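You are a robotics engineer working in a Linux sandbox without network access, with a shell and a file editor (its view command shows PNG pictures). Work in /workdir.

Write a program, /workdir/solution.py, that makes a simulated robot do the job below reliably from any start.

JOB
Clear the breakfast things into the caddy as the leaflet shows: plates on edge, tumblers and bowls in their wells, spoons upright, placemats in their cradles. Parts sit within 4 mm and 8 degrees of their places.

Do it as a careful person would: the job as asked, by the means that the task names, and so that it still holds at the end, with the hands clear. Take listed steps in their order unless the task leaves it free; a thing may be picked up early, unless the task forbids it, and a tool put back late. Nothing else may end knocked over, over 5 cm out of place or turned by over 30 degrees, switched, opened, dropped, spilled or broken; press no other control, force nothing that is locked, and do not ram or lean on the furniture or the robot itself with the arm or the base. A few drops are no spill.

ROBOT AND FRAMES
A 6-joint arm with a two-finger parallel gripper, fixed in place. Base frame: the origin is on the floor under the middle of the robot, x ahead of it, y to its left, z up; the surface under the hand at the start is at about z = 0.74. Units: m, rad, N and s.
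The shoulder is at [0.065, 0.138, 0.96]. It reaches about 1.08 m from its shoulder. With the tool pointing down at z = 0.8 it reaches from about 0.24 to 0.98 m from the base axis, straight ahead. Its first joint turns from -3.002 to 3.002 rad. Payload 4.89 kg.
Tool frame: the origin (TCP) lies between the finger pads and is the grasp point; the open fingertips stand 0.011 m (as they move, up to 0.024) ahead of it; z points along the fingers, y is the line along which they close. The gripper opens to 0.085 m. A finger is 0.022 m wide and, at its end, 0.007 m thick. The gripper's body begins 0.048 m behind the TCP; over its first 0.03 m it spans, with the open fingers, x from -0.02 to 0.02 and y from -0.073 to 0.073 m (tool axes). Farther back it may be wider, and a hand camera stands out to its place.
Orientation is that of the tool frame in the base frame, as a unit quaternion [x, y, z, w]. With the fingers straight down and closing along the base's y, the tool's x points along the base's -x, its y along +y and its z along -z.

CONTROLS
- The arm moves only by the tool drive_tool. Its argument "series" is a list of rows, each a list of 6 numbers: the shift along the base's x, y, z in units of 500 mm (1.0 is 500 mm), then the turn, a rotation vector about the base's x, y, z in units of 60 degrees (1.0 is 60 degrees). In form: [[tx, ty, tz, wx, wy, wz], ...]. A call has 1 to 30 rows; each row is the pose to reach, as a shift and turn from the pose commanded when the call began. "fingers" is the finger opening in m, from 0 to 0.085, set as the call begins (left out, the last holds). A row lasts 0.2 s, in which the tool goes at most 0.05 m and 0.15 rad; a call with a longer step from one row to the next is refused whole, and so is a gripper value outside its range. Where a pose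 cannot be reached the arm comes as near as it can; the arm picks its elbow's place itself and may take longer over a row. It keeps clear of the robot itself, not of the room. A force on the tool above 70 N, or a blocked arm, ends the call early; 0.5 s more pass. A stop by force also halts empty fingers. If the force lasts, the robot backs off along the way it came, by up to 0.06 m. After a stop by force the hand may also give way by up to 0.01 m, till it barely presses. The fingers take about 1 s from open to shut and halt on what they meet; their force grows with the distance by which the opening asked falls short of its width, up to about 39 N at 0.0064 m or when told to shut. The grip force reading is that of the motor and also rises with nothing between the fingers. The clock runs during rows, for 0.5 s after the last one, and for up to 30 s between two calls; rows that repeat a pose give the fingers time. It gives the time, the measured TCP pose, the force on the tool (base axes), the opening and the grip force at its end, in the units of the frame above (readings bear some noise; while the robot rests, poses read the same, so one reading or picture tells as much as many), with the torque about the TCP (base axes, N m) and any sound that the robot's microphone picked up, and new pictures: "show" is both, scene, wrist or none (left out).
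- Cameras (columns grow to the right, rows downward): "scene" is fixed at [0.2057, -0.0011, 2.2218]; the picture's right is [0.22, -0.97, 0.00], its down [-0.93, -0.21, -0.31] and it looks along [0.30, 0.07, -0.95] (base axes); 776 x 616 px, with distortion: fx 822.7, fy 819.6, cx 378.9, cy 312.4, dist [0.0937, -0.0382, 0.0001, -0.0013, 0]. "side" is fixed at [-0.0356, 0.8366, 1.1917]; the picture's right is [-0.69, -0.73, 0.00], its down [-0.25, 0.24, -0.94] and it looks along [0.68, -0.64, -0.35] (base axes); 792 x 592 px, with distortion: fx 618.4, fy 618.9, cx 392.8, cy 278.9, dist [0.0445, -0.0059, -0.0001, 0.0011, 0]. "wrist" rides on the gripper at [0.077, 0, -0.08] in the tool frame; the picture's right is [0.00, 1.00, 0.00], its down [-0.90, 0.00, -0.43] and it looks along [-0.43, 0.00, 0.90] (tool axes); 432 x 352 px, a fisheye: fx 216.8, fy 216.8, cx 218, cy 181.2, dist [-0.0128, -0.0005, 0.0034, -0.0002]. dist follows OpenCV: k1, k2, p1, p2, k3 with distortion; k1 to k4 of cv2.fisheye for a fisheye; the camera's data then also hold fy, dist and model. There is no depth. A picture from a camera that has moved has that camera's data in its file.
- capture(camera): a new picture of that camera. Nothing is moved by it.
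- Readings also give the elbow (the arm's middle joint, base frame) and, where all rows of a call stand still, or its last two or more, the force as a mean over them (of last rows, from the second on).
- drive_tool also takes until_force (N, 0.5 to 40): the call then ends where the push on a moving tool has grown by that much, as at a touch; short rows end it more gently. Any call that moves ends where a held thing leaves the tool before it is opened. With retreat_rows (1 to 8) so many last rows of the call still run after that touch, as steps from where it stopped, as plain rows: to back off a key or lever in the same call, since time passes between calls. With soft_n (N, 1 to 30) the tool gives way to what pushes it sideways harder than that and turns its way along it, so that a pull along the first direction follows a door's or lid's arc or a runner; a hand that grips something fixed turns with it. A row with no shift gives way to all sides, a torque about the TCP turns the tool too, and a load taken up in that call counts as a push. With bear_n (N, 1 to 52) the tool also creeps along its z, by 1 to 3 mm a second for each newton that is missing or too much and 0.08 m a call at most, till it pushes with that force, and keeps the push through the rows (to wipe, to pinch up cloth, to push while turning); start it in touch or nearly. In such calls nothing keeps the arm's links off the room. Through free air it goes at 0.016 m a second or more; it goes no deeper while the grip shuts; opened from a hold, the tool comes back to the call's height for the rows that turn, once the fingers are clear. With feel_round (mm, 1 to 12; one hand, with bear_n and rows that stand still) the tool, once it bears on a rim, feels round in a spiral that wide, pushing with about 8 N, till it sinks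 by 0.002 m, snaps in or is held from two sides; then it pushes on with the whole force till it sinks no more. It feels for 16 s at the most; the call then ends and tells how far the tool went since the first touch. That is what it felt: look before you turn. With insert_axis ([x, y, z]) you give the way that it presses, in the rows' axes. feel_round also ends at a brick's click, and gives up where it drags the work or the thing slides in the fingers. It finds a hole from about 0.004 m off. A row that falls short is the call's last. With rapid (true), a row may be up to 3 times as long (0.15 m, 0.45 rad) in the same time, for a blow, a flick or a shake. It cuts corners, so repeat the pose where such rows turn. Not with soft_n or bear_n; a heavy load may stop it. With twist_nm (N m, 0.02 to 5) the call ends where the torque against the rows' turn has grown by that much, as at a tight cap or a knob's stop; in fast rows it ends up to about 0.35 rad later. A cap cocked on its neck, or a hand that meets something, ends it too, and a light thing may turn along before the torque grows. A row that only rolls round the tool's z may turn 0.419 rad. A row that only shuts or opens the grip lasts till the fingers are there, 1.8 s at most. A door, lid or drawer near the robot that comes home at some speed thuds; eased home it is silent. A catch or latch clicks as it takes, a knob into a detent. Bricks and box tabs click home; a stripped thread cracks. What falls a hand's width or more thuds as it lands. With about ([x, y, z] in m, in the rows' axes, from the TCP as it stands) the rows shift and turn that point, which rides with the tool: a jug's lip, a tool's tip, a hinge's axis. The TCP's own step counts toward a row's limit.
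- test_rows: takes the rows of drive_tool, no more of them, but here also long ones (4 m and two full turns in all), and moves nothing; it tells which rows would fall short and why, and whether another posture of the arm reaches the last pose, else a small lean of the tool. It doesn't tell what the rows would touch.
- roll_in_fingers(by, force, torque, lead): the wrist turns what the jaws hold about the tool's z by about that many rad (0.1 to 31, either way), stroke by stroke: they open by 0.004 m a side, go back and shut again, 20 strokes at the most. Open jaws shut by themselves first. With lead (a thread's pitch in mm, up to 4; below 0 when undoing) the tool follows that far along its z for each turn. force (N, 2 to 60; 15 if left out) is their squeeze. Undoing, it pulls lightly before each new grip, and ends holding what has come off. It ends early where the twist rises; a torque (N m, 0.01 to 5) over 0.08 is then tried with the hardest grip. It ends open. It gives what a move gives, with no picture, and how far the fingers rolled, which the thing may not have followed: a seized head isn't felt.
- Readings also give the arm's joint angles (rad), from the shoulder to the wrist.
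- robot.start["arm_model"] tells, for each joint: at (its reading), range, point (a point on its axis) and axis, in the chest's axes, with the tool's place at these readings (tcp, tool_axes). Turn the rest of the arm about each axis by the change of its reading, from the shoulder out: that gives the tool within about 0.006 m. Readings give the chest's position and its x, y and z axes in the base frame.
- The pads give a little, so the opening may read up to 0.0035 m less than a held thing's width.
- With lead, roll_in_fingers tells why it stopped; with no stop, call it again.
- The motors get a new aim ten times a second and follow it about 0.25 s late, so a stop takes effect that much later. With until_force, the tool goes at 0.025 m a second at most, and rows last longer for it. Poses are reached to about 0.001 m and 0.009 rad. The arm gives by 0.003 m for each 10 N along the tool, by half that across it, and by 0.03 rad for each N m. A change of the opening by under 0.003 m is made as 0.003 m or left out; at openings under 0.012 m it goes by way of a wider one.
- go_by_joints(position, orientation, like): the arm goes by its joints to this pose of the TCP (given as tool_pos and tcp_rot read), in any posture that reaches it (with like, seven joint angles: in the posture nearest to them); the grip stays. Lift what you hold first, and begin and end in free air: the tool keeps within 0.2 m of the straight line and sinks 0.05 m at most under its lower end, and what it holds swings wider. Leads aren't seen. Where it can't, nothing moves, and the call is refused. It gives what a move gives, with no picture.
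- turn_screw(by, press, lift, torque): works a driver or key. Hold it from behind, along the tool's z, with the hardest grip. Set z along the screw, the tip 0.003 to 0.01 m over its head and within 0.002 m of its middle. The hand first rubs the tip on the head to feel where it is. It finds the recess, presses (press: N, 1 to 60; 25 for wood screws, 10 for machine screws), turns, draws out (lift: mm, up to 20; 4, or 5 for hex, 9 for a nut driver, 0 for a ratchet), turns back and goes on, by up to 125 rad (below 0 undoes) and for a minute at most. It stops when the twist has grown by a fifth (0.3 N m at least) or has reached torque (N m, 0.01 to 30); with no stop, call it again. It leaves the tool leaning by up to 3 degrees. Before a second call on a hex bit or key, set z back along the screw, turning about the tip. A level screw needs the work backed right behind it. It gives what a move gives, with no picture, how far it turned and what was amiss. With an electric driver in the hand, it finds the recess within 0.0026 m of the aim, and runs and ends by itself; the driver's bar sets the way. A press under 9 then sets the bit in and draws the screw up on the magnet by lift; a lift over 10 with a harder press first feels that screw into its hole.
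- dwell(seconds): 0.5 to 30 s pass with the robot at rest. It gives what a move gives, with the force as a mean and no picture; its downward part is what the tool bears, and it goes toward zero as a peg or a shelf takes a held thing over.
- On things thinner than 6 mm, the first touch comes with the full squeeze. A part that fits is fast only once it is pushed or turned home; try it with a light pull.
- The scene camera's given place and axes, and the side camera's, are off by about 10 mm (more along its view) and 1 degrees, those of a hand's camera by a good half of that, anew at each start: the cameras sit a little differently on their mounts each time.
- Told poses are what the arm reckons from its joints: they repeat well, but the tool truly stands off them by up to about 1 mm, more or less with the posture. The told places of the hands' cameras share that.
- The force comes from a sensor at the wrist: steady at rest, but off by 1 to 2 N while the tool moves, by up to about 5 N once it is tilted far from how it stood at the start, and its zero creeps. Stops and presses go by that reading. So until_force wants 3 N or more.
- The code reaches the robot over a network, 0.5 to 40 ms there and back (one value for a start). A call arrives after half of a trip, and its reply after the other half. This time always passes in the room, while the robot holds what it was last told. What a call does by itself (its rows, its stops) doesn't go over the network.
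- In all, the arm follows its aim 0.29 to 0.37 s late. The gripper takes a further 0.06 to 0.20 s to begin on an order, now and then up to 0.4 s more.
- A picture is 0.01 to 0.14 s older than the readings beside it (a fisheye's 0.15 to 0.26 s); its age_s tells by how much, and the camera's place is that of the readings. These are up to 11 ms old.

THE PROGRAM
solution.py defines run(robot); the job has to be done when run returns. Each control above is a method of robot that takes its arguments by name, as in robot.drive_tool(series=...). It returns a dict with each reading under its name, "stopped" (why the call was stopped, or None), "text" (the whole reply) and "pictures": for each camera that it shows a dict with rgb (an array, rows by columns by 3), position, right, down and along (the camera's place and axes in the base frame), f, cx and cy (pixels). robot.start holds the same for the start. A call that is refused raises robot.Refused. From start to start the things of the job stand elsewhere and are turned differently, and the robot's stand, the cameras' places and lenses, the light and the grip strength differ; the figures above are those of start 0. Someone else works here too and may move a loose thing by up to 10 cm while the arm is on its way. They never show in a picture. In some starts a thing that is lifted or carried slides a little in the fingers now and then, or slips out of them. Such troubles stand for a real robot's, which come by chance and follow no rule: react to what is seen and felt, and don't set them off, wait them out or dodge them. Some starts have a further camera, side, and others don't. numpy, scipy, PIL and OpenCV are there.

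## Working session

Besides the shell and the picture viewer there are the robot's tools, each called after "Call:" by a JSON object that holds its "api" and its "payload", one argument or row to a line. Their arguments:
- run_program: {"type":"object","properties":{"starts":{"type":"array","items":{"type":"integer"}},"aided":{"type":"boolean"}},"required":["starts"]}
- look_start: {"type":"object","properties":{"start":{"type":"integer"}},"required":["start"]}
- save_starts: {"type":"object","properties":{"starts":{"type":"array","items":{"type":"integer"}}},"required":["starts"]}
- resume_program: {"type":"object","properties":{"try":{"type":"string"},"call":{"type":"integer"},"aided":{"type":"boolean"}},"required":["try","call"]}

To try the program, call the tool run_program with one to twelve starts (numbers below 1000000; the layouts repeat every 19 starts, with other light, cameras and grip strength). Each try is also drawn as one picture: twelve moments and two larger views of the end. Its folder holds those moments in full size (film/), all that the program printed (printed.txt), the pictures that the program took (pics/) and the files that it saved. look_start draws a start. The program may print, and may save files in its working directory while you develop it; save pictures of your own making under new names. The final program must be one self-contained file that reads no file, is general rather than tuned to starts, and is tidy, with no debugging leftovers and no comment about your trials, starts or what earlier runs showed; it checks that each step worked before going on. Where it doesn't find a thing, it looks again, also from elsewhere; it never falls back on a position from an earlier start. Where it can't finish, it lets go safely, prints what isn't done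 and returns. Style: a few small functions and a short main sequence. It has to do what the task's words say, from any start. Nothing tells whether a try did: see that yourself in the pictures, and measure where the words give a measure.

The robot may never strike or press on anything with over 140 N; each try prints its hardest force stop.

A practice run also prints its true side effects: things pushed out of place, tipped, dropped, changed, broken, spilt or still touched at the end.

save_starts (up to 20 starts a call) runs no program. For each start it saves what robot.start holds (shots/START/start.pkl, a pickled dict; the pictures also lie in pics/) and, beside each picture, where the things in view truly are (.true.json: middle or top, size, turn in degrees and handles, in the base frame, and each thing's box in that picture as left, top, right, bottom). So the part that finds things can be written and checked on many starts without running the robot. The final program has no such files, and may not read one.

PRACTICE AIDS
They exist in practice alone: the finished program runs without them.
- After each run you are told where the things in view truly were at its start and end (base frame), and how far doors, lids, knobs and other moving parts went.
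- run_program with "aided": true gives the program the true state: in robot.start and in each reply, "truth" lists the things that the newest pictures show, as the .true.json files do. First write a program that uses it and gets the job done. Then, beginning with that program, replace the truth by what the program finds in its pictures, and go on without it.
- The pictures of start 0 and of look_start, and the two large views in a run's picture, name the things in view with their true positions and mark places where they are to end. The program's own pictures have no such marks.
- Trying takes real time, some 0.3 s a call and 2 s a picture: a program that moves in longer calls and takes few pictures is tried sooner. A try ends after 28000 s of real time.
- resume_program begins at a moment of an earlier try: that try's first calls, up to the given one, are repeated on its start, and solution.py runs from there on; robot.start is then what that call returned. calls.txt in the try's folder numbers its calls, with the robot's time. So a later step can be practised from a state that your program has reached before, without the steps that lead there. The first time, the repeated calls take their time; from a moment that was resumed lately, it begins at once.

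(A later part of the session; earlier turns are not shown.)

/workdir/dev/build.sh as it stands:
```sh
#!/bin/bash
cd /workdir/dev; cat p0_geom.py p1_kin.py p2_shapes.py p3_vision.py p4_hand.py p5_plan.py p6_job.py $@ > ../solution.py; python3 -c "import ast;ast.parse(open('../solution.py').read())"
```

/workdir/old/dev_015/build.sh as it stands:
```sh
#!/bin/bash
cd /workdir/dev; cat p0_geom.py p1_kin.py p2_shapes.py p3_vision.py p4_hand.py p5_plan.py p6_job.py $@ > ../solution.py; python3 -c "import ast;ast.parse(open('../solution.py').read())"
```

```bash
cd /workdir/dev; cat p5_plan.py p6_job.py
```

```text
# ---------------------------------------------------------------- places and grips

ORDER = ("plate", "tumbler", "bowl", "spoon", "placemat")
FLOOR = 0.0118
PLACES = {  # in the caddy's axes, in the order of filling
    "plate": [shift(-0.085, y, FLOOR + 0.09) @ turn(X * 90 * DEG) for y in (0.1064, 0.0744)],
    "tumbler": [shift(x, 0.094, FLOOR + 0.0425) for x in WELLS_X],
    "bowl": [shift(x, 0.016, FLOOR + 0.019) for x in WELLS_X],
    "spoon": [shift(x, HOLES_Y, FLOOR + 0.0725) for x in HOLES_X],
    "placemat": [shift(0, y, FLOOR + 0.0175) @ LYING for y in (-0.0538, -0.1057)],
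}
PLATE_LEAN = shift(z=-0.003) @ turn(-X * 3 * DEG)  # how a plate settles against the back of its slot
HOVER = {"plate": 0.09, "tumbler": 0.036, "bowl": 0.036, "spoon": 0.052, "placemat": 0.04}
WIDTH = {"plate": 0.003, "tumbler": 0.057, "bowl": 0.073, "spoon": 0.012, "placemat": 0.035}
WIDE = {"plate": 0.016, "tumbler": 0.078, "bowl": 0.085, "spoon": 0.022, "placemat": 0.055}
NARROW = {"plate": 0.014, "tumbler": 0.068, "bowl": 0.083, "spoon": 0.02, "placemat": 0.043}


def spins(axis, degrees):
    return [turn(axis * d * DEG) for d in degrees]


FLIPS, ROUND = spins(Z, (0, 180)), spins(Z, range(0, 360, 15))
TAKE_SPINS = {"plate": ROUND, "tumbler": ROUND, "bowl": ROUND, "spoon": [shift()], "placemat": spins(X, (0, 180))}
PUT_SPINS = {**TAKE_SPINS, "plate": [shift()], "spoon": ROUND}


def slanted(lean, roll=0):
    return DOWN @ turn(X * roll * DEG) @ turn(Y * lean * DEG)


def grips(kind):
    """The tool poses, in a thing's own axes, in which it may be stowed, each with its drawback."""
    tip = fingertips(WIDTH[kind])
    if kind == "plate":  # pinched by its flared wall
        wall = shift(0, 0.0888, 0.01) @ turn(-X * 22 * DEG) @ DOWN @ shift(z=0.014 - tip)
        return [(wall @ flip, 0) for flip in FLIPS]
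    if kind == "tumbler":
        return [(shift(z=0.0325) @ slanted(-lean), lean) for lean in (0, 15, 30)]
    if kind == "bowl":
        return [(shift(z=0.019 - 0.0002 * lean) @ slanted(-lean) @ shift(z=0.013 - tip - 0.0004 * lean), 2 * lean)
                for lean in (0, 12, 24)]
    if kind == "spoon":  # slanted, so that the handle stands out toward the camera
        return [(inv(LYING) @ shift(-0.004, 0, -0.005) @ slanted(40) @ shift(0.011, 0, -tip), 0)]
    return [(inv(LYING) @ shift(0.02) @ slanted(-lean) @ shift(z=0.011 - tip), lean) for lean in (0, 15, 30)]


def sideways(kind, lean, down=0.0):
    """A grip just below a cup's rim, or farther down, for a cup that has toppled."""
    return shift(z=(0.024 if kind == "tumbler" else 0.016) - down) @ slanted(lean)


def fetching_grips(kind):
    """Grips in which a thing that lies awkwardly can be fetched, to be laid ready on the table."""
    if kind in CUPS:
        downs = (0, 0.02) if kind == "tumbler" else (0,)
        return grips(kind) + [(sideways(kind, lean * s, down), lean + 2000 * down)
                              for lean, s, down in product(range(45, 121, 15), (-1, 1), downs)]
    if kind != "spoon":
        return [(grip @ flip, drawback) for grip, drawback in grips(kind) for flip in FLIPS]
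    holds, tips = [], [(x, y, fingertips(0.02)) for x in (-0.011, 0.011) for y in (-0.017, 0.017)]
    slants = [*product((0, -20, 20, -40, 40, -52, 52), (0, -10, 10)), *product((0, -20, 20), (-16, 16, -22, 22))]
    for (lean, roll), flip in product(slants, FLIPS):
        tool = slanted(lean, roll) @ shift(0.011 * np.clip(lean / 30, -1, 1), 0, -fingertips(0.02)) @ flip
        tool = backed(tool, (-0.0055 - apply(tool, tips)[:, 2].min()) / -tool[2, 2])
        holds.append((inv(LYING) @ shift(-0.006) @ tool, abs(lean) / 2 + roll ** 2 / 4))
    return holds


def approaches(kind, fetching):
    """How the hand may be turned about a thing that it takes: the turn, the opening, the drawback."""
    ways = [(spin, opening[kind], drawback) for spin in TAKE_SPINS[kind]
            for opening, drawback in ((WIDE, 0), (NARROW, 50))]
    if kind == "spoon" and fetching:  # closing fingers swing or push it into line
        ways += [(shift(z=-0.006) @ turn(X * skew * DEG) @ shift(z=0.006), 0.02 + 0.0005 * abs(skew), 4 * abs(skew))
                 for skew in (-25, -15, 15, 25)]
        ways += [(shift(y=aside), 0.02, 70) for aside in (-0.004, 0.004)]
    return ways


def access(tool, opening, things):
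    """How good a tool pose is, together with the straight approach to it."""
    return min(merit(backed(tool, by), opening, things) for by in (0, 0.02, 0.045, 0.07))


def alike(a, b):
    """Whether two tool poses make much the same grasp."""
    return norm((a - b)[:3, 3]) < 0.02 and a[:3, 2] @ b[:3, 2] > 0.985 and abs(a[:3, 1] @ b[:3, 1]) > 0.9


def takes(thing, grip, others, fetching, failed=()):
    """The ways to get the thing into the grip: how easy it is, the hand's turn about it, the opening."""
    ways = [(access(thing.pose @ spin @ grip, opening, others), drawback, spin, opening)
            for spin, opening, drawback in approaches(thing.kind, fetching)
            if not any(alike(thing.pose @ spin @ grip, pose) for pose in failed)]
    return [(room - 0.0002 * drawback, spin, opening) for room, drawback, spin, opening in ways if room > 0]


def ease(thing, others):
    """How easily the thing can be fetched from among the others."""
    return max((take[0] - 0.0002 * drawback for grip, drawback in fetching_grips(thing.kind)
                for take in takes(thing, grip, others, True)), default=-1)


def choose(thing, goals, others, failed, fetching=False):
    """The best way to take the thing and set it down: the hand's turn about it, the opening, the
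    grip and one of the goals. Grasps like the failed ones are left out. None if there is no way."""
    kind, options = thing.kind, []
    for grip, drawback in fetching_grips(kind) if fetching else grips(kind):
        ways = takes(thing, grip, others, fetching, failed)
        for goal in goals if ways else []:
            put = min(merit(shift(z=up) @ backed(goal @ grip, by), NARROW[kind], others)
                      for up, by in ((0.005, 0), (0, 0.03), (HOVER[kind], 0)))
            options += [(put + take - 0.0002 * drawback - 0.003 * norm(rotvec(goal @ inv(thing.pose @ spin))),
                         spin, opening, grip, goal) for take, spin, opening in ways if put > 0]
    return max(options, key=lambda option: option[0])[1:] if options else None


def free_spots(thing, aspect, area, now, later):
    """Other poses on the table, the nearest first, that are free now and from which it is easily
    taken later, with room and reach to spare."""
    kind = thing.kind
    grip = grips(kind)[0][0] if aspect == kind else sideways(kind, -45)
    middles = [middle for middle in product(np.arange(0.3, 1, 0.03), np.arange(-0.6, 0.7, 0.03))
               if cv2.pointPolygonTest(area, middle, True) > 0.06 and norm(middle - thing.pose[:2, 3]) > 0.02]
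    for middle, spin in product(sorted(middles, key=lambda middle: norm(middle - thing.pose[:2, 3])), ROUND):
        pose = shift(*middle, TABLE) @ spin @ RESTING[aspect]
        if distance(now, Thing(kind, pose).surface()).min() > 0.015 and access(pose @ grip, WIDE[kind], later) > 0.023:
            yield pose


def fetching_plan(thing, area, now, later, failed):
    """A way to lay a thing that lies awkwardly ready on the table. A toppled cup that can't be
    stood up at once is laid down where it can be. None if there is no way."""
    for aspect in [thing.kind] + [thing.aspect] * thing.aspect.startswith("toppled"):
        spots = free_spots(thing, aspect, area, now, later)
        for count in (30, 90, 270):
            if plan := choose(thing, list(islice(spots, count)), now, failed, fetching=True):
                return plan
    return None


# ---------------------------------------------------------------- keeping track of the things

MOUNT = (0.006, 0.006, 0.006, 0.012, 0.012, 0.012)  # how far the hand camera may be off its told place
SLACK = {  # how far a thing may be off its seat, along the caddy's axes and in tilt
    "plate": (0.0013, 0.004, 0.004, 0.1), "tumbler": (0.004, 0.004, 0.004, 0.1), "bowl": (0.004, 0.004, 0.004, 0.1),
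    "spoon": (0.004, 0.004, 0.004, 0.037), "placemat": (0.002, 0.004, 0.004, 0.1)}
SURVEYS = [[turn(Z * bearing * DEG) @ shift(radius, 0, height) @ DOWN for bearing, radius in stops]
           for height, stops in ((1.1, ((-38, 0.55), (4, 0.5), (46, 0.55), (36, 0.83), (4, 0.83), (-30, 0.83))),
                                 (1.04, ((-42, 0.7), (-20, 0.88), (22, 0.9), (46, 0.78), (26, 0.58), (-18, 0.58))))]


def around(point, away=0.33):
    """Tool poses from which the camera sees a point of the table from several sides."""
    x, y = point[:2]
    return [shift(x, y, TABLE + 0.03) @ turn(Z * (np.arctan2(y, x) + yaw * DEG)) @ turn(-Y * tilt * DEG) @ DOWN
            @ shift(0.35 * away - 0.077, 0, 0.08 - 0.937 * away)
            for yaw, tilt in ((-160, 0), (-80, 0), (0, 20), (100, 0))]


def refit(views, thing, leeway, screens, reaches=(6, 4, 2.5, 2)):
    """Fits a thing. A placemat looks much the same all along, so it is tried at several offsets."""
    slides = (0, -0.009, 0.009, -0.018, 0.018, -0.028, 0.028) if thing.kind == "placemat" else (0,)
    starts = [Thing(thing.kind, thing.pose @ shift(z=slide)) for slide in slides]
    return max((fit(views, start, leeway, screens, reaches=reaches) for start in starts), key=lambda seen: seen.share)


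def fit_racked(views, plate, screens):
    """Fits a racked plate, which can only roll along its slot."""
    seen = fit(views, plate, (0.005, 0, 0.0005, 0, 0.005, 0), screens, plate.pose)
    seen.pose = plate.pose @ shift((inv(plate.pose) @ seen.pose)[0, 3])
    return seen


def confirm(views, thing, screens):
    """The thing's pose as the views show it: unchanged if they don't show it well, None if it is gone."""
    views = [view for view in views if norm((view.camera - thing.pose)[:3, 3]) < 0.42]
    if not views:
        return thing.pose
    if thing.aspect == "racked":
        seen = fit_racked(views, thing, screens)
    elif thing.aspect == "standing":  # it can only lean in its hole
        seen = fit(views, thing, (0.001, 0.001, 0, 0.05, 0.05, 0), screens, thing.pose @ shift(z=-0.0535))
    else:
        seen = refit(views, thing, FLAT, screens)
    moved = norm((seen.pose - thing.pose)[:3, 3])
    if thing.kind == "spoon" and not thing.resting and len(views) < 2:  # one view only tells that it is there
        seen.pose, moved = thing.pose, 0
    faint = thing.aspect != thing.kind  # steel that stands on edge mirrors the wood
    if seen.sight > 0.4 and (moved > 0.012 or seen.share < (0.35 if thing.resting and not faint else 0.15)):
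        return None
    clear = seen.sight > 0.25 and seen.share > (0.25 if faint else 0.4)
    least = 0.003 if thing.aspect == "racked" else 0  # anything finer is left to gauge_plates
    return seen.pose if clear and least < moved < 0.012 else thing.pose


class Scene:
    def __init__(self, caddy, leaflet):
        self.caddy, self.leaflet, self.things = caddy, leaflet, []
        self.busy = caddy   # what the hand last worked on
        self.doubt = None   # a point round which things have to be looked for anew
        self.fresh = False  # whether nothing was moved since the last stocktaking
        self.failed = []    # tool poses of grasps that came to nothing

    def besides(self, thing=None):
        return [self.caddy, self.leaflet] + [other for other in self.things if other is not thing]

    def of(self, kind):
        return [thing for thing in self.things if thing.kind == kind]

    def seat(self, kind, place):
        """The pose in which a thing comes to rest in the place."""
        return self.caddy.pose @ place @ (PLATE_LEAN if kind == "plate" else shift())

    def misfit(self, thing, place):
        """How far the thing is from sitting in the place; up to 1 is well within what is allowed."""
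        seat = self.seat(thing.kind, place)
        apart = (thing.pose - seat)[:3, 3] @ self.caddy.pose[:3, :3]
        parallel = thing.pose[:3, 2] @ seat[:3, 2]
        tilt = np.arccos(np.clip(abs(parallel) if thing.kind == "placemat" else parallel, -1, 1))
        return max(np.abs([*apart, tilt]) / SLACK[thing.kind])

    def unfilled(self, allowed):
        return [(kind, place) for kind in ORDER for place in PLACES[kind]
                if not any(self.misfit(thing, place) < allowed for thing in self.of(kind))]

    def check(self, view, things, screens):
        """Makes sure that those of the things that the view shows are still where they were."""
        for thing in [] if self.fresh else things:
            if thing.resting and confirm([view], thing, [other for other in screens if other is not thing]) is None:
                raise Setback(f"the {thing.kind} has been moved")

    def candidates(self, views, kind):
        """Where a missing thing may be, each with how convincing that is."""
        guesses = [(0.23 if kind == "plate" else 0.12, self.seat(kind, place) @ turn(Z * (kind == "spoon")), FLAT)
                   for place in PLACES[kind] if self.doubt is not None]
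        for aspect in (kind, f"toppled {kind}") if kind in CUPS and self.doubt is not None else (kind,):
            bonus = 0.05 if aspect == kind else 0.1
            for score, pose in search_table(views, aspect)[:7]:
                if distance([self.caddy], Thing(kind, pose).surface()).min() < -0.004:
                    guesses.append((bonus - 0.1, shift(z=FLOOR) @ pose, ASKEW))
                elif score > 0.25 and distance([self.leaflet], pose[None, :3, 3])[0] > 0:
                    guesses.append((bonus, pose, FLAT))
            if self.doubt is not None:
                guesses += [(bonus - 0.1, pose, ASKEW) for _, pose in search_askew(views, aspect, self.doubt)]
        for bonus, pose, leeway in guesses:
            near = sorted(views, key=lambda view: norm((view.camera - pose)[:3, 3]))[:5]
            seen = refit(near, Thing(kind, pose), leeway, self.besides(), (4, 3, 2))
            lowest = seen.surface()[:, 2].min() - TABLE
            if lowest > -0.015 and min(lowest, distance(self.besides(), seen.surface()).min()) < 0.004:
                yield seen.share * min(seen.sight / 1.5, 1) + bonus, seen

    def update(self, views):
        """Brings the known things into line with the views, and adds those that were missing."""
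        pose = confirm(views, self.caddy, self.besides())
        motion = (find_caddy(views, (6, 4, 3, 2)).pose if pose is None else pose) @ inv(self.caddy.pose)
        for thing in [self.caddy] + [thing for thing in self.things if not thing.resting]:
            thing.pose = motion @ thing.pose
        for thing in self.things[:]:
            pose = confirm(views, thing, self.besides(thing))
            if pose is None:
                self.things.remove(thing)
            else:
                thing.pose = pose
        found = [guess for kind in ORDER if len(self.of(kind)) < 2 for guess in self.candidates(views, kind)]
        for quality, thing in sorted(found, key=lambda guess: -guess[0]):
            clash = any(min(distance([a], b.core()).min() for a, b in ((thing, other), (other, thing))) < -0.002
                        for other in self.things)
            if quality > 0.5 and len(self.of(thing.kind)) < 2 and not clash:
                self.things.append(thing)


def find_caddy(views, reaches):
    caddy = Thing("caddy", search_table(views, "caddy")[0][1])
    return fit(views, caddy, FLAT, [caddy], reaches=reaches)


def explore(hand):
    """Finds the caddy and the leaflet, fits the camera's mount on the caddy, then finds the things."""
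    views = []
    for poses in SURVEYS:
        views += hand.tour(poses, [])
        caddy, leaflet = find_caddy(views, (4, 3)), Thing("leaflet", search_table(views, "leaflet")[0][1])
        views += hand.tour(around(caddy.pose[:3, 3], 0.27), [leaflet])
        for seen, reaches in ((views[:len(poses)], (4, 3)), (views, (8, 6, 4)), (views, (3, 2, 1.5))):
            caddy = fit(seen, caddy, FLAT + MOUNT, [caddy], reaches=reaches)
        if caddy.share > 0.3:
            scene = Scene(caddy, fit(views, leaflet, FLAT, [caddy]))
            take_stock(hand, scene, [[], SURVEYS[1]], views)
            hand.area = footprint(scene.besides())
            return scene
    raise Setback("the caddy was not found")


def take_stock(hand, scene, tours, views=()):
    """Makes one tour after the other until all things are accounted for."""
    for poses in tours:
        views = [*views, *hand.tour(poses, scene.besides())]
        scene.update(views)
        if len(scene.things) == 2 * len(ORDER):
            break
    scene.doubt, scene.fresh = None, True


def gauge_plates(hand, scene):
    """Measures how far the racked plates have rolled, which shows best from the front and above."""
    plates = [plate for plate in scene.of("plate") if plate.aspect == "racked"]
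    poses = [scene.caddy.pose @ shift(-0.085, y, 0.237) @ turn(Z * 90 * DEG) @ DOWN for y in (0.05, 0.02)]
    views = hand.tour(poses if plates else [], scene.besides())
    for plate in plates if views else []:
        seen = fit_racked(views, plate, scene.besides(plate))
        if seen.share > 0.15:
            plate.pose = seen.pose
    return True


# ---------------------------------------------------------------- the job

IN_HAND = {"spoon": (0, 0.0005, 0.004, 0.01, 0, 0), "placemat": (0.003, 0.0005, 0.004, 0.01, 0.03, 0),
           **dict.fromkeys(("plate", "tumbler", "bowl"), (0.004, 0.001, 0.004, 0.02, 0.05, 0))}


def holds(hand, kind):
    taper = 0.005 if kind == "tumbler" else 0
    return hand.opening > 0.001 and -0.004 - taper < hand.opening - WIDTH[kind] < 0.004


def check_grip(hand, load):
    """Sees how the load now sits in the fingers. Returns the picture."""
    if not holds(hand, load.kind):
        raise Setback(f"the {load.kind} has slipped out")
    view, held = hand.look(), Thing(load.kind, hand.pose @ load.pose)
    if held.aspect != "racked":
        load.pose = inv(hand.pose) @ fit([view], held, IN_HAND[load.kind], (), held.pose, (10, 6, 4, 2.5, 2)).pose
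    return view


def grasp(hand, scene, thing, spin, opening, grip):
    hand.fingers(min(opening, hand.opening))
    hand.travel(backed(thing.pose @ spin @ grip), scene.besides())
    hand.fingers(opening)
    view = hand.look()
    pose = confirm([view], thing, scene.besides(thing))
    if pose is None:
        raise Setback(f"the {thing.kind} is not where it was")
    thing.pose = pose
    scene.check(view, scene.besides(thing)[2:], scene.besides())
    tool = pose @ spin @ grip
    hand.move(backed(tool))
    landed = hand.feel(tool, 6) > 0.005
    if not landed and thing.kind == "spoon" and abs(tool[:3, 1] @ pose[:3, 1]) < 0.99:
        hand.move(shift(z=-0.004) @ hand.pose, pace=0.001)  # skewed jaws only catch it right on the table
    hand.fingers(opening if landed else 0)
    if landed or not holds(hand, thing.kind):
        scene.failed.append(tool)
        raise Setback(f"the fingers did not get hold of the {thing.kind}")


def lining_up(scene, thing, goal):
    """Stops on the way to the goal. A placemat that falls askew on the caddy rolls far, so it is
    turned into line beside the caddy and brought in lengthwise."""
    x = apply(inv(scene.caddy.pose), thing.pose[:3, 3])[0]
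    stop = Thing(thing.kind, goal.copy())
    stop.pose[:3, 3] = apply(scene.caddy.pose, (0.34 * np.sign(x), -0.08, 0.029))
    wanted = thing.kind == "placemat" and abs(x) > 0.2 and not Thing(thing.kind, goal).resting
    return [stop.pose] if wanted and distance(scene.besides(), stop.surface()).min() > 0.015 else []


def deliver(hand, scene, thing, load, goal):
    """Carries the load over the goal and lowers it by feel. Returns how far short it came to rest."""
    far = norm((thing.pose - goal)[:3, 3]) > 0.012
    hover = shift(z=HOVER[load.kind] if far else 0.004)
    hand.move(shift(z=0.011 if far else 0.004) @ hand.pose, pace=0.006)
    if far:
        check_grip(hand, load)
        for stop in lining_up(scene, thing, goal) + [hover @ goal]:
            hand.travel(stop @ inv(load.pose), scene.besides(), load)
    view = check_grip(hand, load)
    scene.check(view, [scene.caddy], scene.besides(thing) + [Thing(load.kind, hand.pose @ load.pose)])
    aim = goal @ inv(load.pose)
    hand.move(hover @ aim)
    short = hand.feel(shift(z=-0.002) @ aim, pace=0.0014)
    if short > 0.02 or not holds(hand, load.kind):
        hand.move(hover @ aim)
        raise Setback(f"the {load.kind} did not go in")
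    return short


def transfer(hand, scene, thing, spin, opening, grip, goal):
    """Takes the thing to the goal, and sees where it has come to rest. If that fails, puts it back."""
    scene.busy = thing
    grasp(hand, scene, thing, spin, opening, grip)
    origin, load = hand.pose, Thing(thing.kind, inv(grip))
    scene.things.remove(thing)
    try:
        short = deliver(hand, scene, thing, load, goal)
    except Setback:
        hand.fingers(0)
        if holds(hand, thing.kind):
            scene.failed.append(origin)
            hand.travel(shift(z=0.025) @ origin, scene.besides(), load)
            hand.feel(origin, pace=0.002)
        thing.pose = hand.pose @ load.pose
        raise
    hand.fingers(NARROW[thing.kind])
    thing.pose = goal @ PLATE_LEAN if thing.kind == "plate" and goal[2, 2] < 0.5 else goal
    hand.move(backed(hand.pose, 0.03 if thing.kind == "plate" else 0.045), pace=0.008)
    pose = confirm([hand.look()], thing, scene.besides())
    if pose is None or short > 0.007:
        raise Setback(f"the {thing.kind} may not be where it was put")
    thing.pose, scene.fresh = pose, False
    scene.things.append(thing)


def relocate(hand, scene, thing, goals, later):
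    """Takes the thing to one of the goals, or else lays it ready on the table. A grasp that has
    failed is repeated only where there is no other. Tells whether there was a way."""
    others = scene.besides(thing)
    for failed in [scene.failed] * bool(scene.failed) + [[]]:
        plan = choose(thing, goals, others, failed) or fetching_plan(thing, hand.area, others, later, failed)
        if plan:
            transfer(hand, scene, thing, *plan)
            return True
    return False


def square(hand, scene, spoon, seat):
    """Pinches a standing spoon by its bowl and sets it upright, turned the way the leaflet shows.
    Then looks from two sides whether it has stayed so."""
    scene.busy, others, options = spoon, scene.besides(spoon), []
    for flip, spin in product(FLIPS, FLIPS):
        grip = shift(z=0.066) @ DOWN @ turn(Z * 90 * DEG) @ flip
        start, end = spoon.pose @ grip, seat @ spin @ grip
        worst = min(merit(pose, 0.032, others) for pose in between(start, end, np.linspace(0, 1, 7)))
        options.append((worst - 0.003 * norm(rotvec(end @ inv(start))), start, end))
    _, start, end = max(options, key=lambda option: option[0])
    hand.fingers(min(hand.opening, 0.032))
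    hand.travel(backed(start, 0.05), scene.besides())
    hand.fingers(0.032)
    if hand.feel(start, 4) > 0.005:
        raise Setback("the fingers landed on the spoon")
    hand.fingers(0.003)
    hand.move(end, pace=0.03)
    if not 0.004 < hand.opening < 0.009:
        raise Setback("the fingers missed the spoon's bowl")
    hand.fingers(0.02)
    spoon.pose = seat
    hand.move(backed(end, 0.05))
    views = [hand.look()]
    crosswise = [backed(end, 0.05) @ spin for spin in spins(Z, (-90, 90))]
    hand.move(max(crosswise, key=lambda pose: merit(pose, 0.02, others)), pace=0.03)
    pose = confirm(views + [hand.look()], spoon, others)
    if pose is None:
        raise Setback("the spoon is not in its hole")
    spoon.pose = pose


def fetch_awkward(hand, scene):
    """Lays ready what the arm could hardly get at once the things before it are in the caddy."""
    for rank, kind in enumerate(ORDER[1:], 1):
        later = [scene.caddy, scene.leaflet] + [thing for thing in scene.things if thing.kind in ORDER[rank + 1:]]
        later += [Thing(before, scene.seat(before, place)) for before in ORDER[:rank] for place in PLACES[before]]
        for thing in scene.of(kind):
            ease_later = ease(thing, later)
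            if ease_later < 0.008 and ease(thing, scene.besides(thing)) > ease_later + 0.005:
                relocate(hand, scene, thing, [], later)
    return True


def fill(hand, scene, kind, place, allowed):
    """Does the next thing that the place needs. Tells whether nothing more can be done for it."""
    if kind == "plate":
        gauge_plates(hand, scene)
    seat = scene.seat(kind, place)
    free = [thing for thing in scene.of(kind)
            if all(other is place or scene.misfit(thing, other) > 3 for other in PLACES[kind])]
    onward = scene.caddy.pose[:3, 0] * (-1 if kind == "placemat" else 1)  # so that their ways don't cross
    free.sort(key=lambda thing: (min(norm((thing.pose - seat)[:3, 3]), 0.2), thing.pose[:3, 3] @ onward))
    for thing in free:
        if scene.misfit(thing, place) < allowed and (kind != "spoon" or abs(thing.pose[:3, 0] @ seat[:3, 1]) < 0.05):
            return True
        if thing.aspect == "standing" and norm((thing.pose - seat)[:3, 3]) < 0.012:
            square(hand, scene, thing, seat)
            return False
        others, goals = scene.besides(thing), [scene.caddy.pose @ place @ spin for spin in PUT_SPINS[kind]]
        blocked = distance(others[1:], Thing(kind, goals[0]).surface()).min() < -0.003
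        if not blocked and relocate(hand, scene, thing, goals, others):
            return False
    return True


def withdraw(hand, height=0.2):
    """Lets go and rises clear."""
    hand.fingers(min(hand.opening + 0.012, 0.085))
    rise = TABLE + height - hand.pose[2, 3]
    if rise > 0:
        hand.follow([backed(hand.pose, 0.03), within_reach(shift(z=rise) @ backed(hand.pose, 0.03))], 0.01)


def persist(hand, scene, step):
    """Repeats a step until it is finished. After a setback, finds out anew where everything is."""
    setbacks = []
    for attempt in range(10):
        try:
            if scene.doubt is not None:
                take_stock(hand, scene, [around(scene.doubt), *SURVEYS])
            if step(attempt):
                return
        except Setback as setback:
            print(f"Looking again: {setback}")
            scene.doubt = scene.busy.pose[:3, 3]
            withdraw(hand)
            setbacks.append(str(setback))
            if setbacks.count(str(setback)) > 3:
                return


def run(robot):
    hand = Hand(robot)
    try:
        scene = explore(hand)
    except Setback as setback:
        print(f"Nothing is cleared away: {setback}")
        return
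    persist(hand, scene, lambda _: fetch_awkward(hand, scene))
    for allowed in (1, 1.3, 1.5):
        for kind, place in scene.unfilled(allowed):
            persist(hand, scene, lambda attempt: fill(hand, scene, kind, place, allowed + 0.1 * attempt))
        scene.doubt = scene.caddy.pose[:3, 3]
        persist(hand, scene, lambda _: gauge_plates(hand, scene))
        if not scene.unfilled(1.3):
            break
    withdraw(hand, 0.3)
    for kind, _ in scene.unfilled(1.7):
        print(f"Not done: a {kind} is not in its place")
```

```bash
cd /workdir/dev; cat harness.py; cat st107.py; cat ck.py; ./build.sh harness.py; ls ../runs | tail -20
```

```text
# ======== development harness
import pickle as _pk, traceback as _tb, time as _tm, sys as _sys
_run = run
_DROP = globals().get('_DROP')
_S = dict(n=0, hand=None, scene=None, tag='', loaded=0)
_KIND={'clearing caddy':'caddy','breakfast plate':'plate','steel curry bowl':'bowl','steel tumbler':'tumbler','breakfast spoon':'spoon','rolled placemat':'placemat','leaflet':'leaflet'}
class _Proxy:
    def __init__(s, robot): s._r = robot; s.start = robot.start; s.Refused = robot.Refused; s.log = []; s.n = 0; s.last = robot.start; s.truth = []
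    def __getattr__(s, name):
        f = getattr(s._r, name)
        def call(**k):
            s.n += 1
            r = f(**k)
            if name == 'capture':
                sc = _S['scene']; s.truth = r.get('truth') or []
                s.log.append(dict(n=s.n, pic=r['pictures'][k['camera']], tool_pos=s.last['tool_pos'], tcp_rot=s.last['tcp_rot'], width=s.last['width'], truth=r.get('truth'), mount=_S['hand'].mount.copy(),
                    known=[(t.kind, t.pose.copy()) for t in sc.besides()] if sc else [], by=_sys._getframe(2).f_code.co_name))
                print('    [pic %d call %d %s]' % (len(s.log) - 1, s.n, s.log[-1]['by']))
            elif 'tool_pos' in r:
                s.last = r
                extra = [l[:70] for l in r['text'].split('\n') if l.split(':')[0] not in ('time_s', 'tool_pos', 'tcp_rot', 'force', 'mean force', 'wrist_torque', 'width', 'grasp_force', 'stops so far', 'joint angles', 'elbow', "joints allow a turn about the tool's z of", 'chest position', 'chest axes')]
                if extra: print('    [call %d] %s F=%s w=%s' % (s.n, ' | '.join(extra), r['force'], r['width']))
            return r
        return call
def _wrap(owner, name, after):
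    f = getattr(owner, name) if owner else globals()[name]
    def g(*a, **k):
        r = f(*a, **k); after(r, *a, **k); return r
    if owner: setattr(owner, name, g)
    else: globals()[name] = g
_wrap(Hand, '__init__', lambda r, s, *a: _S.update(hand=s))
_wrap(Scene, '__init__', lambda r, s, *a: _S.update(scene=s))
def _err(t):
    d = [np.array(u['centre']) - t.pose[:3, 3] for u in _S['p'].truth if _KIND[u['name']] == t.kind]
    if t.kind == 'caddy': d = [e * (1, 1, 0) for e in d]
    return (1000 * min(d, key=norm)).round(1) if d else ''
def _fitted(r, views, thing, *a, **k):
    by = _sys._getframe(2).f_code.co_name
    if by == '<genexpr>': return
    if by == 'candidates' or r.sight < 0.4 and by == 'confirm' and _sys._getframe(3).f_code.co_name == 'check': return
    if by == 'confirm': by = _sys._getframe(3).f_code.co_name
    print('  fit %s %s n%d share %.2f sight %.2f moved %s %.1fdeg err %s' % (by, r.kind, len(views), r.share, r.sight, (1000 * (r.pose - thing.pose)[:3, 3]).round(1), norm(rotvec(r.pose @ inv(thing.pose))) / DEG, _err(r)))
_wrap(None, 'fit', _fitted); _wrap(None, 'refit', _fitted)
_cand = Scene.candidates
def _cand2(s, views, kind):
    c = sorted(_cand(s, views, kind), key=lambda g: -g[0])
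    print('  cand', kind, ' '.join('%.2f(%.2f s%.1f %s t%d)' % (q, t.share, t.sight, t.pose[:3, 3].round(3), np.arccos(np.clip(t.pose[2, 2], -1, 1)) / DEG) for q, t in c[:5]))
    return c
Scene.candidates = _cand2
_wrap(Hand, 'feel', lambda r, s, *a, **k: print('  feel short %.1f' % (1000 * r), _sys._getframe(2).f_code.co_name) if r > .0015 else 0)
_tr = transfer
def transfer(hand, scene, thing, spin, opening, grip, goal):
    print('== %s from %s to %s opening %.3f  t=%.0f cpu=%.0f' % (thing.kind, thing.pose[:3, 3].round(3), goal[:3, 3].round(3), opening, _S['p'].last['time_s'], _tm.process_time()))
    _tr(hand, scene, thing, spin, opening, grip, goal)
    print('  misfit %.2f' % min(scene.misfit(thing, p) for p in PLACES[thing.kind]), (1000 * min((((thing.pose - scene.seat(thing.kind, p))[:3, 3] @ scene.caddy.pose[:3, :3]) for p in PLACES[thing.kind]), key=norm)).round(1))
_trav = Hand.travel
def _travel(s, goal, things, load=None):
    if load is not None and _DROP:
        _S['loaded'] += 1
        rng = np.random.default_rng(int(1e6 * abs(s.mount[0])) + _S['loaded'])
        if load.kind in _DROP and _S.get(load.kind, 0) < _TIMES and rng.random() < .7:
            path = route(s.pose, goal, s.opening, things, load, s.area)
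            ks = [k for k in range(2, 24) if apply(path[k], load.surface())[:, 2].min() > TABLE + _ABOVE]
            if len(ks) > 3:
                _S[load.kind] = _S.get(load.kind, 0) + 1
                k = int(rng.choice(ks))
                s.move(*path[:k], pace=0.02)
                print('  DROP', load.kind, 'at', k, apply(inv(_S['scene'].caddy.pose), (s.pose @ load.pose)[:3, 3]).round(3))
                s.follow([path[k]], 0.005, fingers=min(s.opening + .02, .085)); s.move(backed(s.pose, .03))
                raise Setback('test drop')
    _trav(s, goal, things, load)
Hand.travel = _travel
def run(robot):
    np.set_printoptions(suppress=True, linewidth=200)
    p = _S['p'] = _Proxy(robot)
    out = _sys.stdout; _sys.stdout = open('trace.txt', 'w', buffering=1)
    try: _run(p)
    except Exception: _tb.print_exc(file=_sys.stdout); print('CRASH', file=out)
    finally:
        print('END t=%.0f cpu=%.0f' % (p.last['time_s'], _tm.process_time()))
        _sys.stdout.close(); _sys.stdout = out
        for l in open('trace.txt'):
            if l.startswith(('Look', 'Not')): _S.setdefault('said', []).append(l[:90].strip())
        import collections; print(dict(collections.Counter(_S.get('said', []))))
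        _pk.dump(p.log, open('log.pkl', 'wb'))
_wrap(None, 'gauge_plates', lambda r, hand, scene: print('  gauged', [(1000 * min((((t.pose - scene.seat('plate', p))[:3, 3] @ scene.caddy.pose[:3, :3]) for p in PLACES['plate']), key=norm)).round(1) for t in scene.of('plate') if t.aspect == 'racked']))

_K=[('caddy', [[0.03637257835945081, 0.999338298847535, -4.109346122941883e-16, 0.7309131251948633], [-0.9993382988475351, 0.03637257835945082, -6.252006268781686e-15, 0.06894984913708438], [-6.232922557642136e-15, 6.380642843026851e-16, 0.9999999999999999, 0.7399999999999213], [0.0, 0.0, 0.0, 1.0]]), ('leaflet', [[-0.12186934340514732, 0.992546151641322, 0.0, 1.014], [-0.992546151641322, -0.12186934340514732, 0.0, 0.006000000000000005], [0.0, 0.0, 0.9999999999999999, 0.74], [0.0, 0.0, 0.0, 1.0]]), ('spoon', [[-1.6104018812711832e-17, 0.9992823921904728, -0.03787744260223983, 0.8496638834024782], [-3.8878414940492566e-16, -0.03787744260223983, -0.9992823921904728, -0.24628633332154795], [-1.0, -1.3663131393013521e-18, 3.8911513391133624e-16, 0.7459999999999956], [0.0, 0.0, 0.0, 1.0]]), ('placemat', [[1.7667801978249261e-16, -0.28856592484208543, 0.957460028941173, 0.7075075435151504], [5.323359279870378e-17, 0.957460028941173, 0.28856592484208543, -0.4181052336901335], [-1.0, -1.421887611370534e-20, 1.8452354287283947e-16, 0.7574999999999996], [0.0, 0.0, 0.0, 1.0]]), ('placemat', [[-2.2132761289191182e-16, -0.2781458257813965, -0.9605388589746826, 0.724796178479708], [6.351667307400882e-17, -0.9605388589746826, 0.2781458257813965, 0.5635816994350401], [-1.0000000000000002, 5.511189756696901e-19, 2.302606702298444e-16, 0.7574999999999994], [0.0, 0.0, 0.0, 1.0]]), ('plate', [[0.037367554189017556, 0.05230132548038232, -0.9979319802706622, 0.8369750459056412], [-0.9993015876957184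, 0.0019035936694570283, -0.037319072335172086, 0.15885612845313354], [-5.2179948635818705e-05, 0.9986295347545737, 0.05233593023073389, 0.8418072394740267], [0.0, 0.0, 0.0, 1.0]]), ('plate', [[0.03655306363572634, 0.05230132548038228, -0.9979621460214997, 0.8050094404760068], [-0.999331713421151, 0.0019035936694570261, -0.03650346397107662, 0.15562560874492917], [-9.465126788410759e-06, 0.9986295347545736, 0.052335955387043956, 0.8418104864547443], [0.0, 0.0, 0.0, 1.0]]), ('tumbler', [[0.25822774157898926, -0.9660840716412906, -6.406253558098604e-16, 0.8273298586632598], [0.9660840716412907, 0.25822774157898926, -6.283162555998356e-15, 0.013770811987874323], [6.2354905037120084e-15, 1.0035889246716848e-15, 0.9999999999999999, 0.7942999999999221], [0.0, 0.0, 0.0, 1.0]]), ('tumbler', [[0.5311656508398317, 0.8472679926492547, -4.292498731056309e-16, 0.8303090929003746], [-0.8472679926492548, 0.5311656508398317, -6.200466642278706e-15, -0.06445460597017227], [-5.025454137271078e-15, 3.6571645778877914e-15, 0.9999999999999998, 0.7942999999999208], [0.0, 0.0, 0.0, 1.0]]), ('bowl', [[0.8472702967462777, -0.5311619755323926, -4.289288461007217e-16, 0.7481817351880069], [0.5311619755323927, 0.8472702967462779, -6.261435348104334e-15, 0.011615130602966955], [3.68925503988625e-15, 5.077297492188304e-15, 0.9999999999999999, 0.7707999999999218], [0.0, 0.0, 0.0, 1.0]]), ('bowl', [[0.7325682059949504, 0.680693634144862, -4.502807881403686e-16, 0.7508783168450806], [-0.680693634144862, 0.7325682059949505, -6.207976217922259e-15, -0.06681368374247054], [-3.895868503300397e-15, 4.854269266887508e-15, 0.9999999999999998, 0.7707999999999214], [0.0, 0.0, 0.0, 1.0]])]
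_PUT=np.array([[0.4681695725633429, -0.883638642956416, -4.109346122941883e-16, 0.7334800411109291], [0.8836386429564161, 0.46816957256334296, -6.252006268781686e-15, 0.19362571264995407], [5.716901416890509e-15, 2.5638813993674056e-15, 0.9999999999999999, 0.8242999999999221], [0.0, 0.0, 0.0, 1.0]])
_MOUNT=[0.0005594031908959547, 0.0022142883093256936, -0.007684122947204416, -0.012723054424499298, 0.006555485982714621, -0.0015756445913796841]
# end lines (pasted) -> offsets in the caddy's axes, mm; the caddy's turn is told in whole degrees, so it is refined within +-0.5
exec(open('/workdir/dev/ld.py').read())
import sys
for l in open(sys.argv[1]):
    if not l.strip(): continue
    T=[(KIND[n.strip()],np.array(eval(c)),float(y)) for n,c,y in re.findall(r'([a-z ]+) middle (\[.*?\]), turned (\S+) deg',l)]
    def offs(dy):
        C=shift(*T[0][1][:2],TABLE)@turn(Z*(T[0][2]+dy)*DEG)
        return [(k,1000*min((apply(inv(C),c)-p[:3,3] for kk,c,_ in T if kk==k),key=norm)) for k in ORDER for p in PLACES[k]]
    dy=min(np.linspace(-.5,.5,11),key=lambda dy:sum((d[0]**2 if k=='plate' else d@d) for k,d in offs(dy)))
    print(l.split()[0],'%.1f'%dy,' '.join('%s %.1f'%(k[:3] if k!='placemat' else 'mat',norm(d)) for k,d in offs(dy)),'| plates',[d.round(1).tolist() for k,d in offs(dy)[:2]])
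030_start119
030_start120
030_start121
030_start122
030_start123
030_start124
030_start125
031_start190
031_start193
031_start198
031_start201
031_start203
031_start207
032_start190
033_start209
033_start217
033_start220
033_start222
033_start224
033_start226
```

Call:
{"api": "run_program", "payload": {
  "starts": [226,209],
  "aided": true
}}

```text
start 226: the program ran to its end; ended at 717 s after 319 calls; force stops 0; side effects: none; picture: runs/034_start226/film.png
truly, at the start (base frame, m): clearing caddy middle [0.626, 0.039, 0.784], turned -169.0 degrees; breakfast plate middle [0.51, 0.325, 0.75], turned -92.0 degrees; steel curry bowl middle [0.681, 0.32, 0.759], turned -85.0 degrees; steel tumbler middle [0.572, 0.549, 0.782], turned 22.0 degrees; breakfast spoon middle [0.826, 0.298, 0.746], turned 62.0 degrees; rolled placemat middle [0.575, 0.462, 0.757], turned 0.0 degrees; breakfast plate middle [0.524, -0.302, 0.75], turned -90.0 degrees; steel curry bowl middle [0.689, -0.204, 0.759], turned -91.0 degrees; steel tumbler middle [0.673, -0.349, 0.782], turned -58.0 degrees; breakfast spoon middle [0.801, -0.312, 0.746], turned -89.0 degrees; rolled placemat middle [0.591, -0.458, 0.757], turned -10.0 degrees
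truly, at the end (base frame, m): clearing caddy middle [0.626, 0.039, 0.784], turned -169.0 degrees; breakfast plate middle [0.728, -0.053, 0.841], turned -160.0 degrees; steel curry bowl middle [0.571, 0.012, 0.771], turned -91.0 degrees; steel tumbler middle [0.585, -0.065, 0.794], turned 19.0 degrees; breakfast spoon middle [0.749, 0.055, 0.824], turned -71.0 degrees; rolled placemat middle [0.607, 0.143, 0.769], turned 11.0 degrees; breakfast plate middle [0.723, -0.022, 0.841], turned 9.0 degrees; steel curry bowl middle [0.496, -0.003, 0.771], turned -96.0 degrees; steel tumbler middle [0.508, -0.079, 0.794], turned -63.0 degrees; breakfast spoon middle [0.67, 0.039, 0.824], turned -71.0 degrees; rolled placemat middle [0.616, 0.091, 0.769], turned 11.0 degrees; leaflet middle [0.945, -0.053, 0.873], turned -88.0 degrees
{}

start 209: the program ran to its end; ended at 740 s after 321 calls; force stops 0; side effects: none; picture: runs/034_start209/film.png
truly, at the start (base frame, m): clearing caddy middle [0.636, 0.168, 0.784], turned 175.0 degrees; breakfast plate middle [0.582, 0.428, 0.75], turned -86.0 degrees; steel curry bowl middle [0.924, 0.411, 0.759], turned 92.0 degrees; steel tumbler middle [0.727, 0.485, 0.782], turned -95.0 degrees; breakfast spoon middle [0.838, 0.447, 0.746], turned 76.0 degrees; rolled placemat middle [0.709, 0.597, 0.757], turned -6.0 degrees; breakfast plate middle [0.551, -0.155, 0.75], turned -119.0 degrees; steel curry bowl middle [0.734, -0.141, 0.759], turned -106.0 degrees; steel tumbler middle [0.816, -0.04, 0.782], turned -40.0 degrees; breakfast spoon middle [0.836, -0.219, 0.746], turned -101.0 degrees; rolled placemat middle [0.628, -0.357, 0.757], turned 10.0 degrees
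truly, at the end (base frame, m): clearing caddy middle [0.637, 0.168, 0.784], turned 175.0 degrees; breakfast plate middle [0.714, 0.084, 0.841], turned -177.0 degrees; steel curry bowl middle [0.577, 0.158, 0.771], turned 43.0 degrees; steel tumbler middle [0.493, 0.086, 0.794], turned -104.0 degrees; breakfast spoon middle [0.68, 0.158, 0.824], turned -85.0 degrees; rolled placemat middle [0.642, 0.221, 0.769], turned -5.0 degrees; breakfast plate middle [0.712, 0.052, 0.841], turned -177.0 degrees; steel curry bowl middle [0.5, 0.164, 0.771], turned -110.0 degrees; steel tumbler middle [0.571, 0.079, 0.794], turned -41.0 degrees; breakfast spoon middle [0.76, 0.151, 0.824], turned -87.0 degrees; rolled placemat middle [0.647, 0.271, 0.77], turned -5.0 degrees; leaflet middle [0.998, 0.002, 0.873], turned -85.0 degrees
{'Looking again: the placemat may not be where it was put': 1}
```

```bash
cd /workdir; grep -n -B22 -A40 "may not be where" runs/034_start209/trace.txt | cut -c1-220; cat > dev/e034.txt <<'EOF'
226 : clearing caddy middle [0.626, 0.039, 0.784], turned -169.0 degrees; breakfast plate middle [0.728, -0.053, 0.841], turned -160.0 degrees; steel curry bowl middle [0.571, 0.012, 0.771], turned -91.0 degrees; steel tumbler middle [0.585, -0.065, 0.794], turned 19.0 degrees; breakfast spoon middle [0.749, 0.055, 0.824], turned -71.0 degrees; rolled placemat middle [0.607, 0.143, 0.769], turned 11.0 degrees; breakfast plate middle [0.723, -0.022, 0.841], turned 9.0 degrees; steel curry bowl middle [0.496, -0.003, 0.771], turned -96.0 degrees; steel tumbler middle [0.508, -0.079, 0.794], turned -63.0 degrees; breakfast spoon middle [0.67, 0.039, 0.824], turned -71.0 degrees; rolled placemat middle [0.616, 0.091, 0.769], turned 11.0 degrees
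209 : clearing caddy middle [0.637, 0.168, 0.784], turned 175.0 degrees; breakfast plate middle [0.714, 0.084, 0.841], turned -177.0 degrees; steel curry bowl middle [0.577, 0.158, 0.771], turned 43.0 degrees; steel tumbler middle [0.493, 0.086, 0.794], turned -104.0 degrees; breakfast spoon middle [0.68, 0.158, 0.824], turned -85.0 degrees; rolled placemat middle [0.642, 0.221, 0.769], turned -5.0 degrees; breakfast plate middle [0.712, 0.052, 0.841], turned -177.0 degrees; steel curry bowl middle [0.5, 0.164, 0.771], turned -110.0 degrees; steel tumbler middle [0.571, 0.079, 0.794], turned -41.0 degrees; breakfast spoon middle [0.76, 0.151, 0.824], turned -87.0 degrees; rolled placemat middle [0.647, 0.271, 0.77], turned -5.0 degrees
EOF
python3 dev/ck.py dev/e034.txt; grep gauged runs/034_start2*/trace.txt
```

```text
165-    [pic 61 call 246 grasp]
166-  fit grasp placemat n1 share 0.90 sight 0.91 moved [2.9 0.8 0. ] 0.1deg err [ 1.4 -1.4 -0.5]
167-    [pic 62 call 251 check_grip]
168-  fit check_grip placemat n1 share 0.77 sight 0.61 moved [-0.2  0.6  0.3] 0.4deg err [ 1.5 -0.6 -0.5]
169-    [pic 63 call 254 check_grip]
170-  fit check_grip placemat n1 share 0.58 sight 0.61 moved [-0.2  0.1 -0.2] 0.2deg err [ 1.  -0.9 -0.1]
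171-    [call 257] stopped in row 2: the force on the tool changed by as much as was aske F=[-0.5, 0.9, 2.1] w=0.0348
172-  feel short 2.3 deliver
173-    [pic 64 call 260 transfer]
174-  fit transfer placemat n1 share 0.76 sight 0.88 moved [ 0.9 -0.4  0. ] 0.1deg err [ 0.4 -1.4 -0.3]
175-  misfit 0.48 [-1.   0.3  0. ]
176-== placemat from [ 0.63  -0.356  0.758] to [0.645 0.274 0.769] opening 0.055  t=592 cpu=48
177-    [pic 65 call 265 grasp]
178-  fit grasp placemat n1 share 0.90 sight 0.92 moved [-2.7 -0.6  0. ] 0.1deg err [ 0.3 -0.6 -0.5]
179-    [pic 66 call 270 check_grip]
180-  fit check_grip placemat n1 share 0.81 sight 0.55 moved [-0.4  0.9 -0.1] 0.1deg err [ 1.1 -0.9 -0.3]
181-    [pic 67 call 274 check_grip]
182-  fit check_grip placemat n1 share 0.75 sight 0.59 moved [-0.4  0.3 -9.4] 1.1deg err [ 3.9 -2.2 -5.5]
183-    [call 276] stopped in row 27: the force on the tool changed by as much as was ask F=[-0.4, 0.2, 0.6] w=0.0324
184-  feel short 8.7 deliver
185-    [pic 68 call 279 transfer]
186-  fit transfer placemat n1 share 0.82 sight 0.93 moved [ 4.1 -1.8  0. ] 0.1deg err [-0.1 -0.6  0.7]
187:Looking again: the placemat may not be where it was put
188-    [pic 69 call 284 tour]
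189-    [pic 70 call 286 tour]
190-    [pic 71 call 288 tour]
191-    [pic 72 call 290 tour]
192-  fit update caddy n4 share 0.71 sight 2.21 moved [0.  0.1 0. ] 0.2deg err [ 0.8 -1.2  0. ]
193-  fit fit_racked plate n4 share 0.51 sight 1.15 moved [-0.4 -0.  -0. ] 0.0deg err [ 0.3 -0.7 -0.8]
194-  fit fit_racked plate n4 share 0.63 sight 1.95 moved [-0.4  0.1  0. ] 0.0deg err [ 0.9 -0.9 -0.8]
195-  fit update tumbler n3 share 1.00 sight 2.00 moved [ 0.5 -0.2 -0. ] 3.4deg err [ 0.1 -1.4 -0.3]
196-  fit update tumbler n3 share 0.72 sight 2.31 moved [ 0.7  0.1 -0. ] 0.0deg err [ 0.4 -1.3 -0.3]
197-  fit update bowl n4 share 0.97 sight 3.88 moved [ 0.4 -0.7 -0. ] 1.4deg err [ 0.1 -1.4  0.2]
198-  fit update bowl n3 share 0.95 sight 3.00 moved [ 0.4 -0.3 -0. ] 1.2deg err [ 0.2 -1.3  0.2]
199-  fit update spoon n4 share 0.76 sight 3.12 moved [-0.9 -0.2  0. ] 1.0deg err [ 0.8 -1.7 -0.3]
200-  fit update spoon n4 share 0.76 sight 3.88 moved [ 0.9  0.1 -0. ] 1.5deg err [-0.8 -1.2 -0.3]
201-  fit update placemat n4 share 0.73 sight 4.00 moved [-1.2  0.3 -0. ] 0.2deg err [ 1.4 -1.7 -0.3]
202-  cand placemat 0.85(0.73 s4.0 [0.64  0.223 0.769] t89) 0.82(0.70 s4.0 [0.647 0.273 0.769] t89) 0.68(0.73 s4.0 [0.641 0.223 0.769] t90) 0.68(0.73 s4.0 [0.64  0.223 0.769] t89) 0.66(0.71 s4.0 [0.643 0.222 0.769] t90)
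203-== placemat from [0.647 0.273 0.769] to [0.645 0.275 0.769] opening 0.043  t=664 cpu=65
204-    [pic 73 call 295 grasp]
205-  fit grasp placemat n1 share 0.76 sight 0.93 moved [1.6 0.1 0. ] 0.0deg err [-0.1 -0.7  0.7]
206-    [pic 74 call 300 check_grip]
207-  fit check_grip placemat n1 share 0.86 sight 0.55 moved [-1.9  0.8  1.4] 0.5deg err [ 1.9 -0.7 -0.5]
208-    [call 302] stopped in row 6: the force on the tool changed by as much as was aske F=[-0.5, 0.0, 0.3] w=0.0356
209-  feel short 3.5 deliver
210-    [pic 75 call 305 transfer]
211-  fit transfer placemat n1 share 0.77 sight 0.90 moved [ 1.  -1.9  0. ] 0.0deg err [ 0.6 -1.6  0.7]
212-  misfit 0.60 [-1.2  1.8  0. ]
213-    [pic 76 call 308 tour]
214-    [pic 77 call 310 tour]
215-    [pic 78 call 312 tour]
216-    [pic 79 call 314 tour]
217-  fit update caddy n4 share 0.71 sight 2.03 moved [-0.1 -0.1  0. ] 0.1deg err [ 0.9 -1.1  0. ]
218-  fit fit_racked plate n4 share 0.52 sight 2.25 moved [-0.1  0.  -0. ] 0.1deg err [-0.1 -0.8 -0.8]
219-  fit fit_racked plate n4 share 0.52 sight 3.07 moved [-0.  -0.4 -0. ] 0.1deg err [ 0.5 -0.3 -0.8]
220-  fit update tumbler n4 share 0.97 sight 3.79 moved [-0.1 -0.  -0. ] 5.6deg err [ 0.2 -1.2 -0.3]
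221-  fit update tumbler n4 share 0.67 sight 4.00 moved [-0.3 -0.4 -0. ] 1.9deg err [ 0.7 -0.6 -0.3]
222-  fit update bowl n4 share 0.97 sight 4.00 moved [-0.2 -0.  -0. ] 1.3deg err [ 0.4 -1.2  0.2]
223-  fit update bowl n4 share 0.96 sight 3.85 moved [-0.  0. -0.] 2.6deg err [ 0.4 -1.   0.2]
224-  fit update spoon n4 share 0.90 sight 3.45 moved [ 0.5  0.3 -0. ] 0.9deg err [ 0.4 -2.  -0.3]
225-  fit update spoon n4 share 0.91 sight 4.00 moved [-1.1 -0.1  0. ] 0.7deg err [ 0.3 -1.1 -0.3]
226-  fit update placemat n4 share 0.69 sight 3.96 moved [-0.1 -1.  -0. ] 0.1deg err [ 1.6 -0.6 -0.3]
227-  fit update placemat n4 share 0.65 sight 3.90 moved [-1.2 -0.3 -0. ] 0.0deg err [ 2.  -1.2  0.7]
226 -0.5 pla 3.1 pla 3.4 tum 2.0 tum 1.4 bow 1.6 bow 1.8 spo 0.8 spo 1.6 mat 1.0 mat 0.4 | plates [[1.5, 2.6, -0.8], [0.7, 3.3, -0.8]]
209 -0.1 pla 2.6 pla 2.7 tum 0.7 tum 0.6 bow 1.6 bow 0.3 spo 1.2 spo 1.3 mat 0.7 mat 2.5 | plates [[-0.0, 2.5, -0.8], [0.8, 2.4, -0.8]]
runs/034_start209/trace.txt:  gauged []
runs/034_start209/trace.txt:  gauged [array([-0.7,  0. ,  0. ])]
runs/034_start209/trace.txt:  gauged [array([-0.8, -0. ,  0. ])]
runs/034_start209/trace.txt:  gauged [array([-1.,  0.,  0.]), array([-3.7,  0. ,  0. ])]
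runs/034_start209/trace.txt:  gauged [array([-0.9,  0. ,  0. ]), array([ 0.6,  0. , -0. ])]
runs/034_start209/trace.txt:  gauged [array([-0.5,  0. ,  0. ]), array([ 0.6,  0. , -0. ])]
runs/034_start226/trace.txt:  gauged []
runs/034_start226/trace.txt:  gauged [array([ 1.3,  0. , -0. ])]
runs/034_start226/trace.txt:  gauged [array([ 1.2,  0. , -0. ])]
runs/034_start226/trace.txt:  gauged [array([ 1.3,  0. , -0. ]), array([ 0.8,  0. , -0. ])]
runs/034_start226/trace.txt:  gauged [array([1.7, 0. , 0. ]), array([0.6, 0. , 0. ])]
runs/034_start226/trace.txt:  gauged [array([1.5, 0. , 0. ]), array([ 0.2, -0. ,  0. ])]
```

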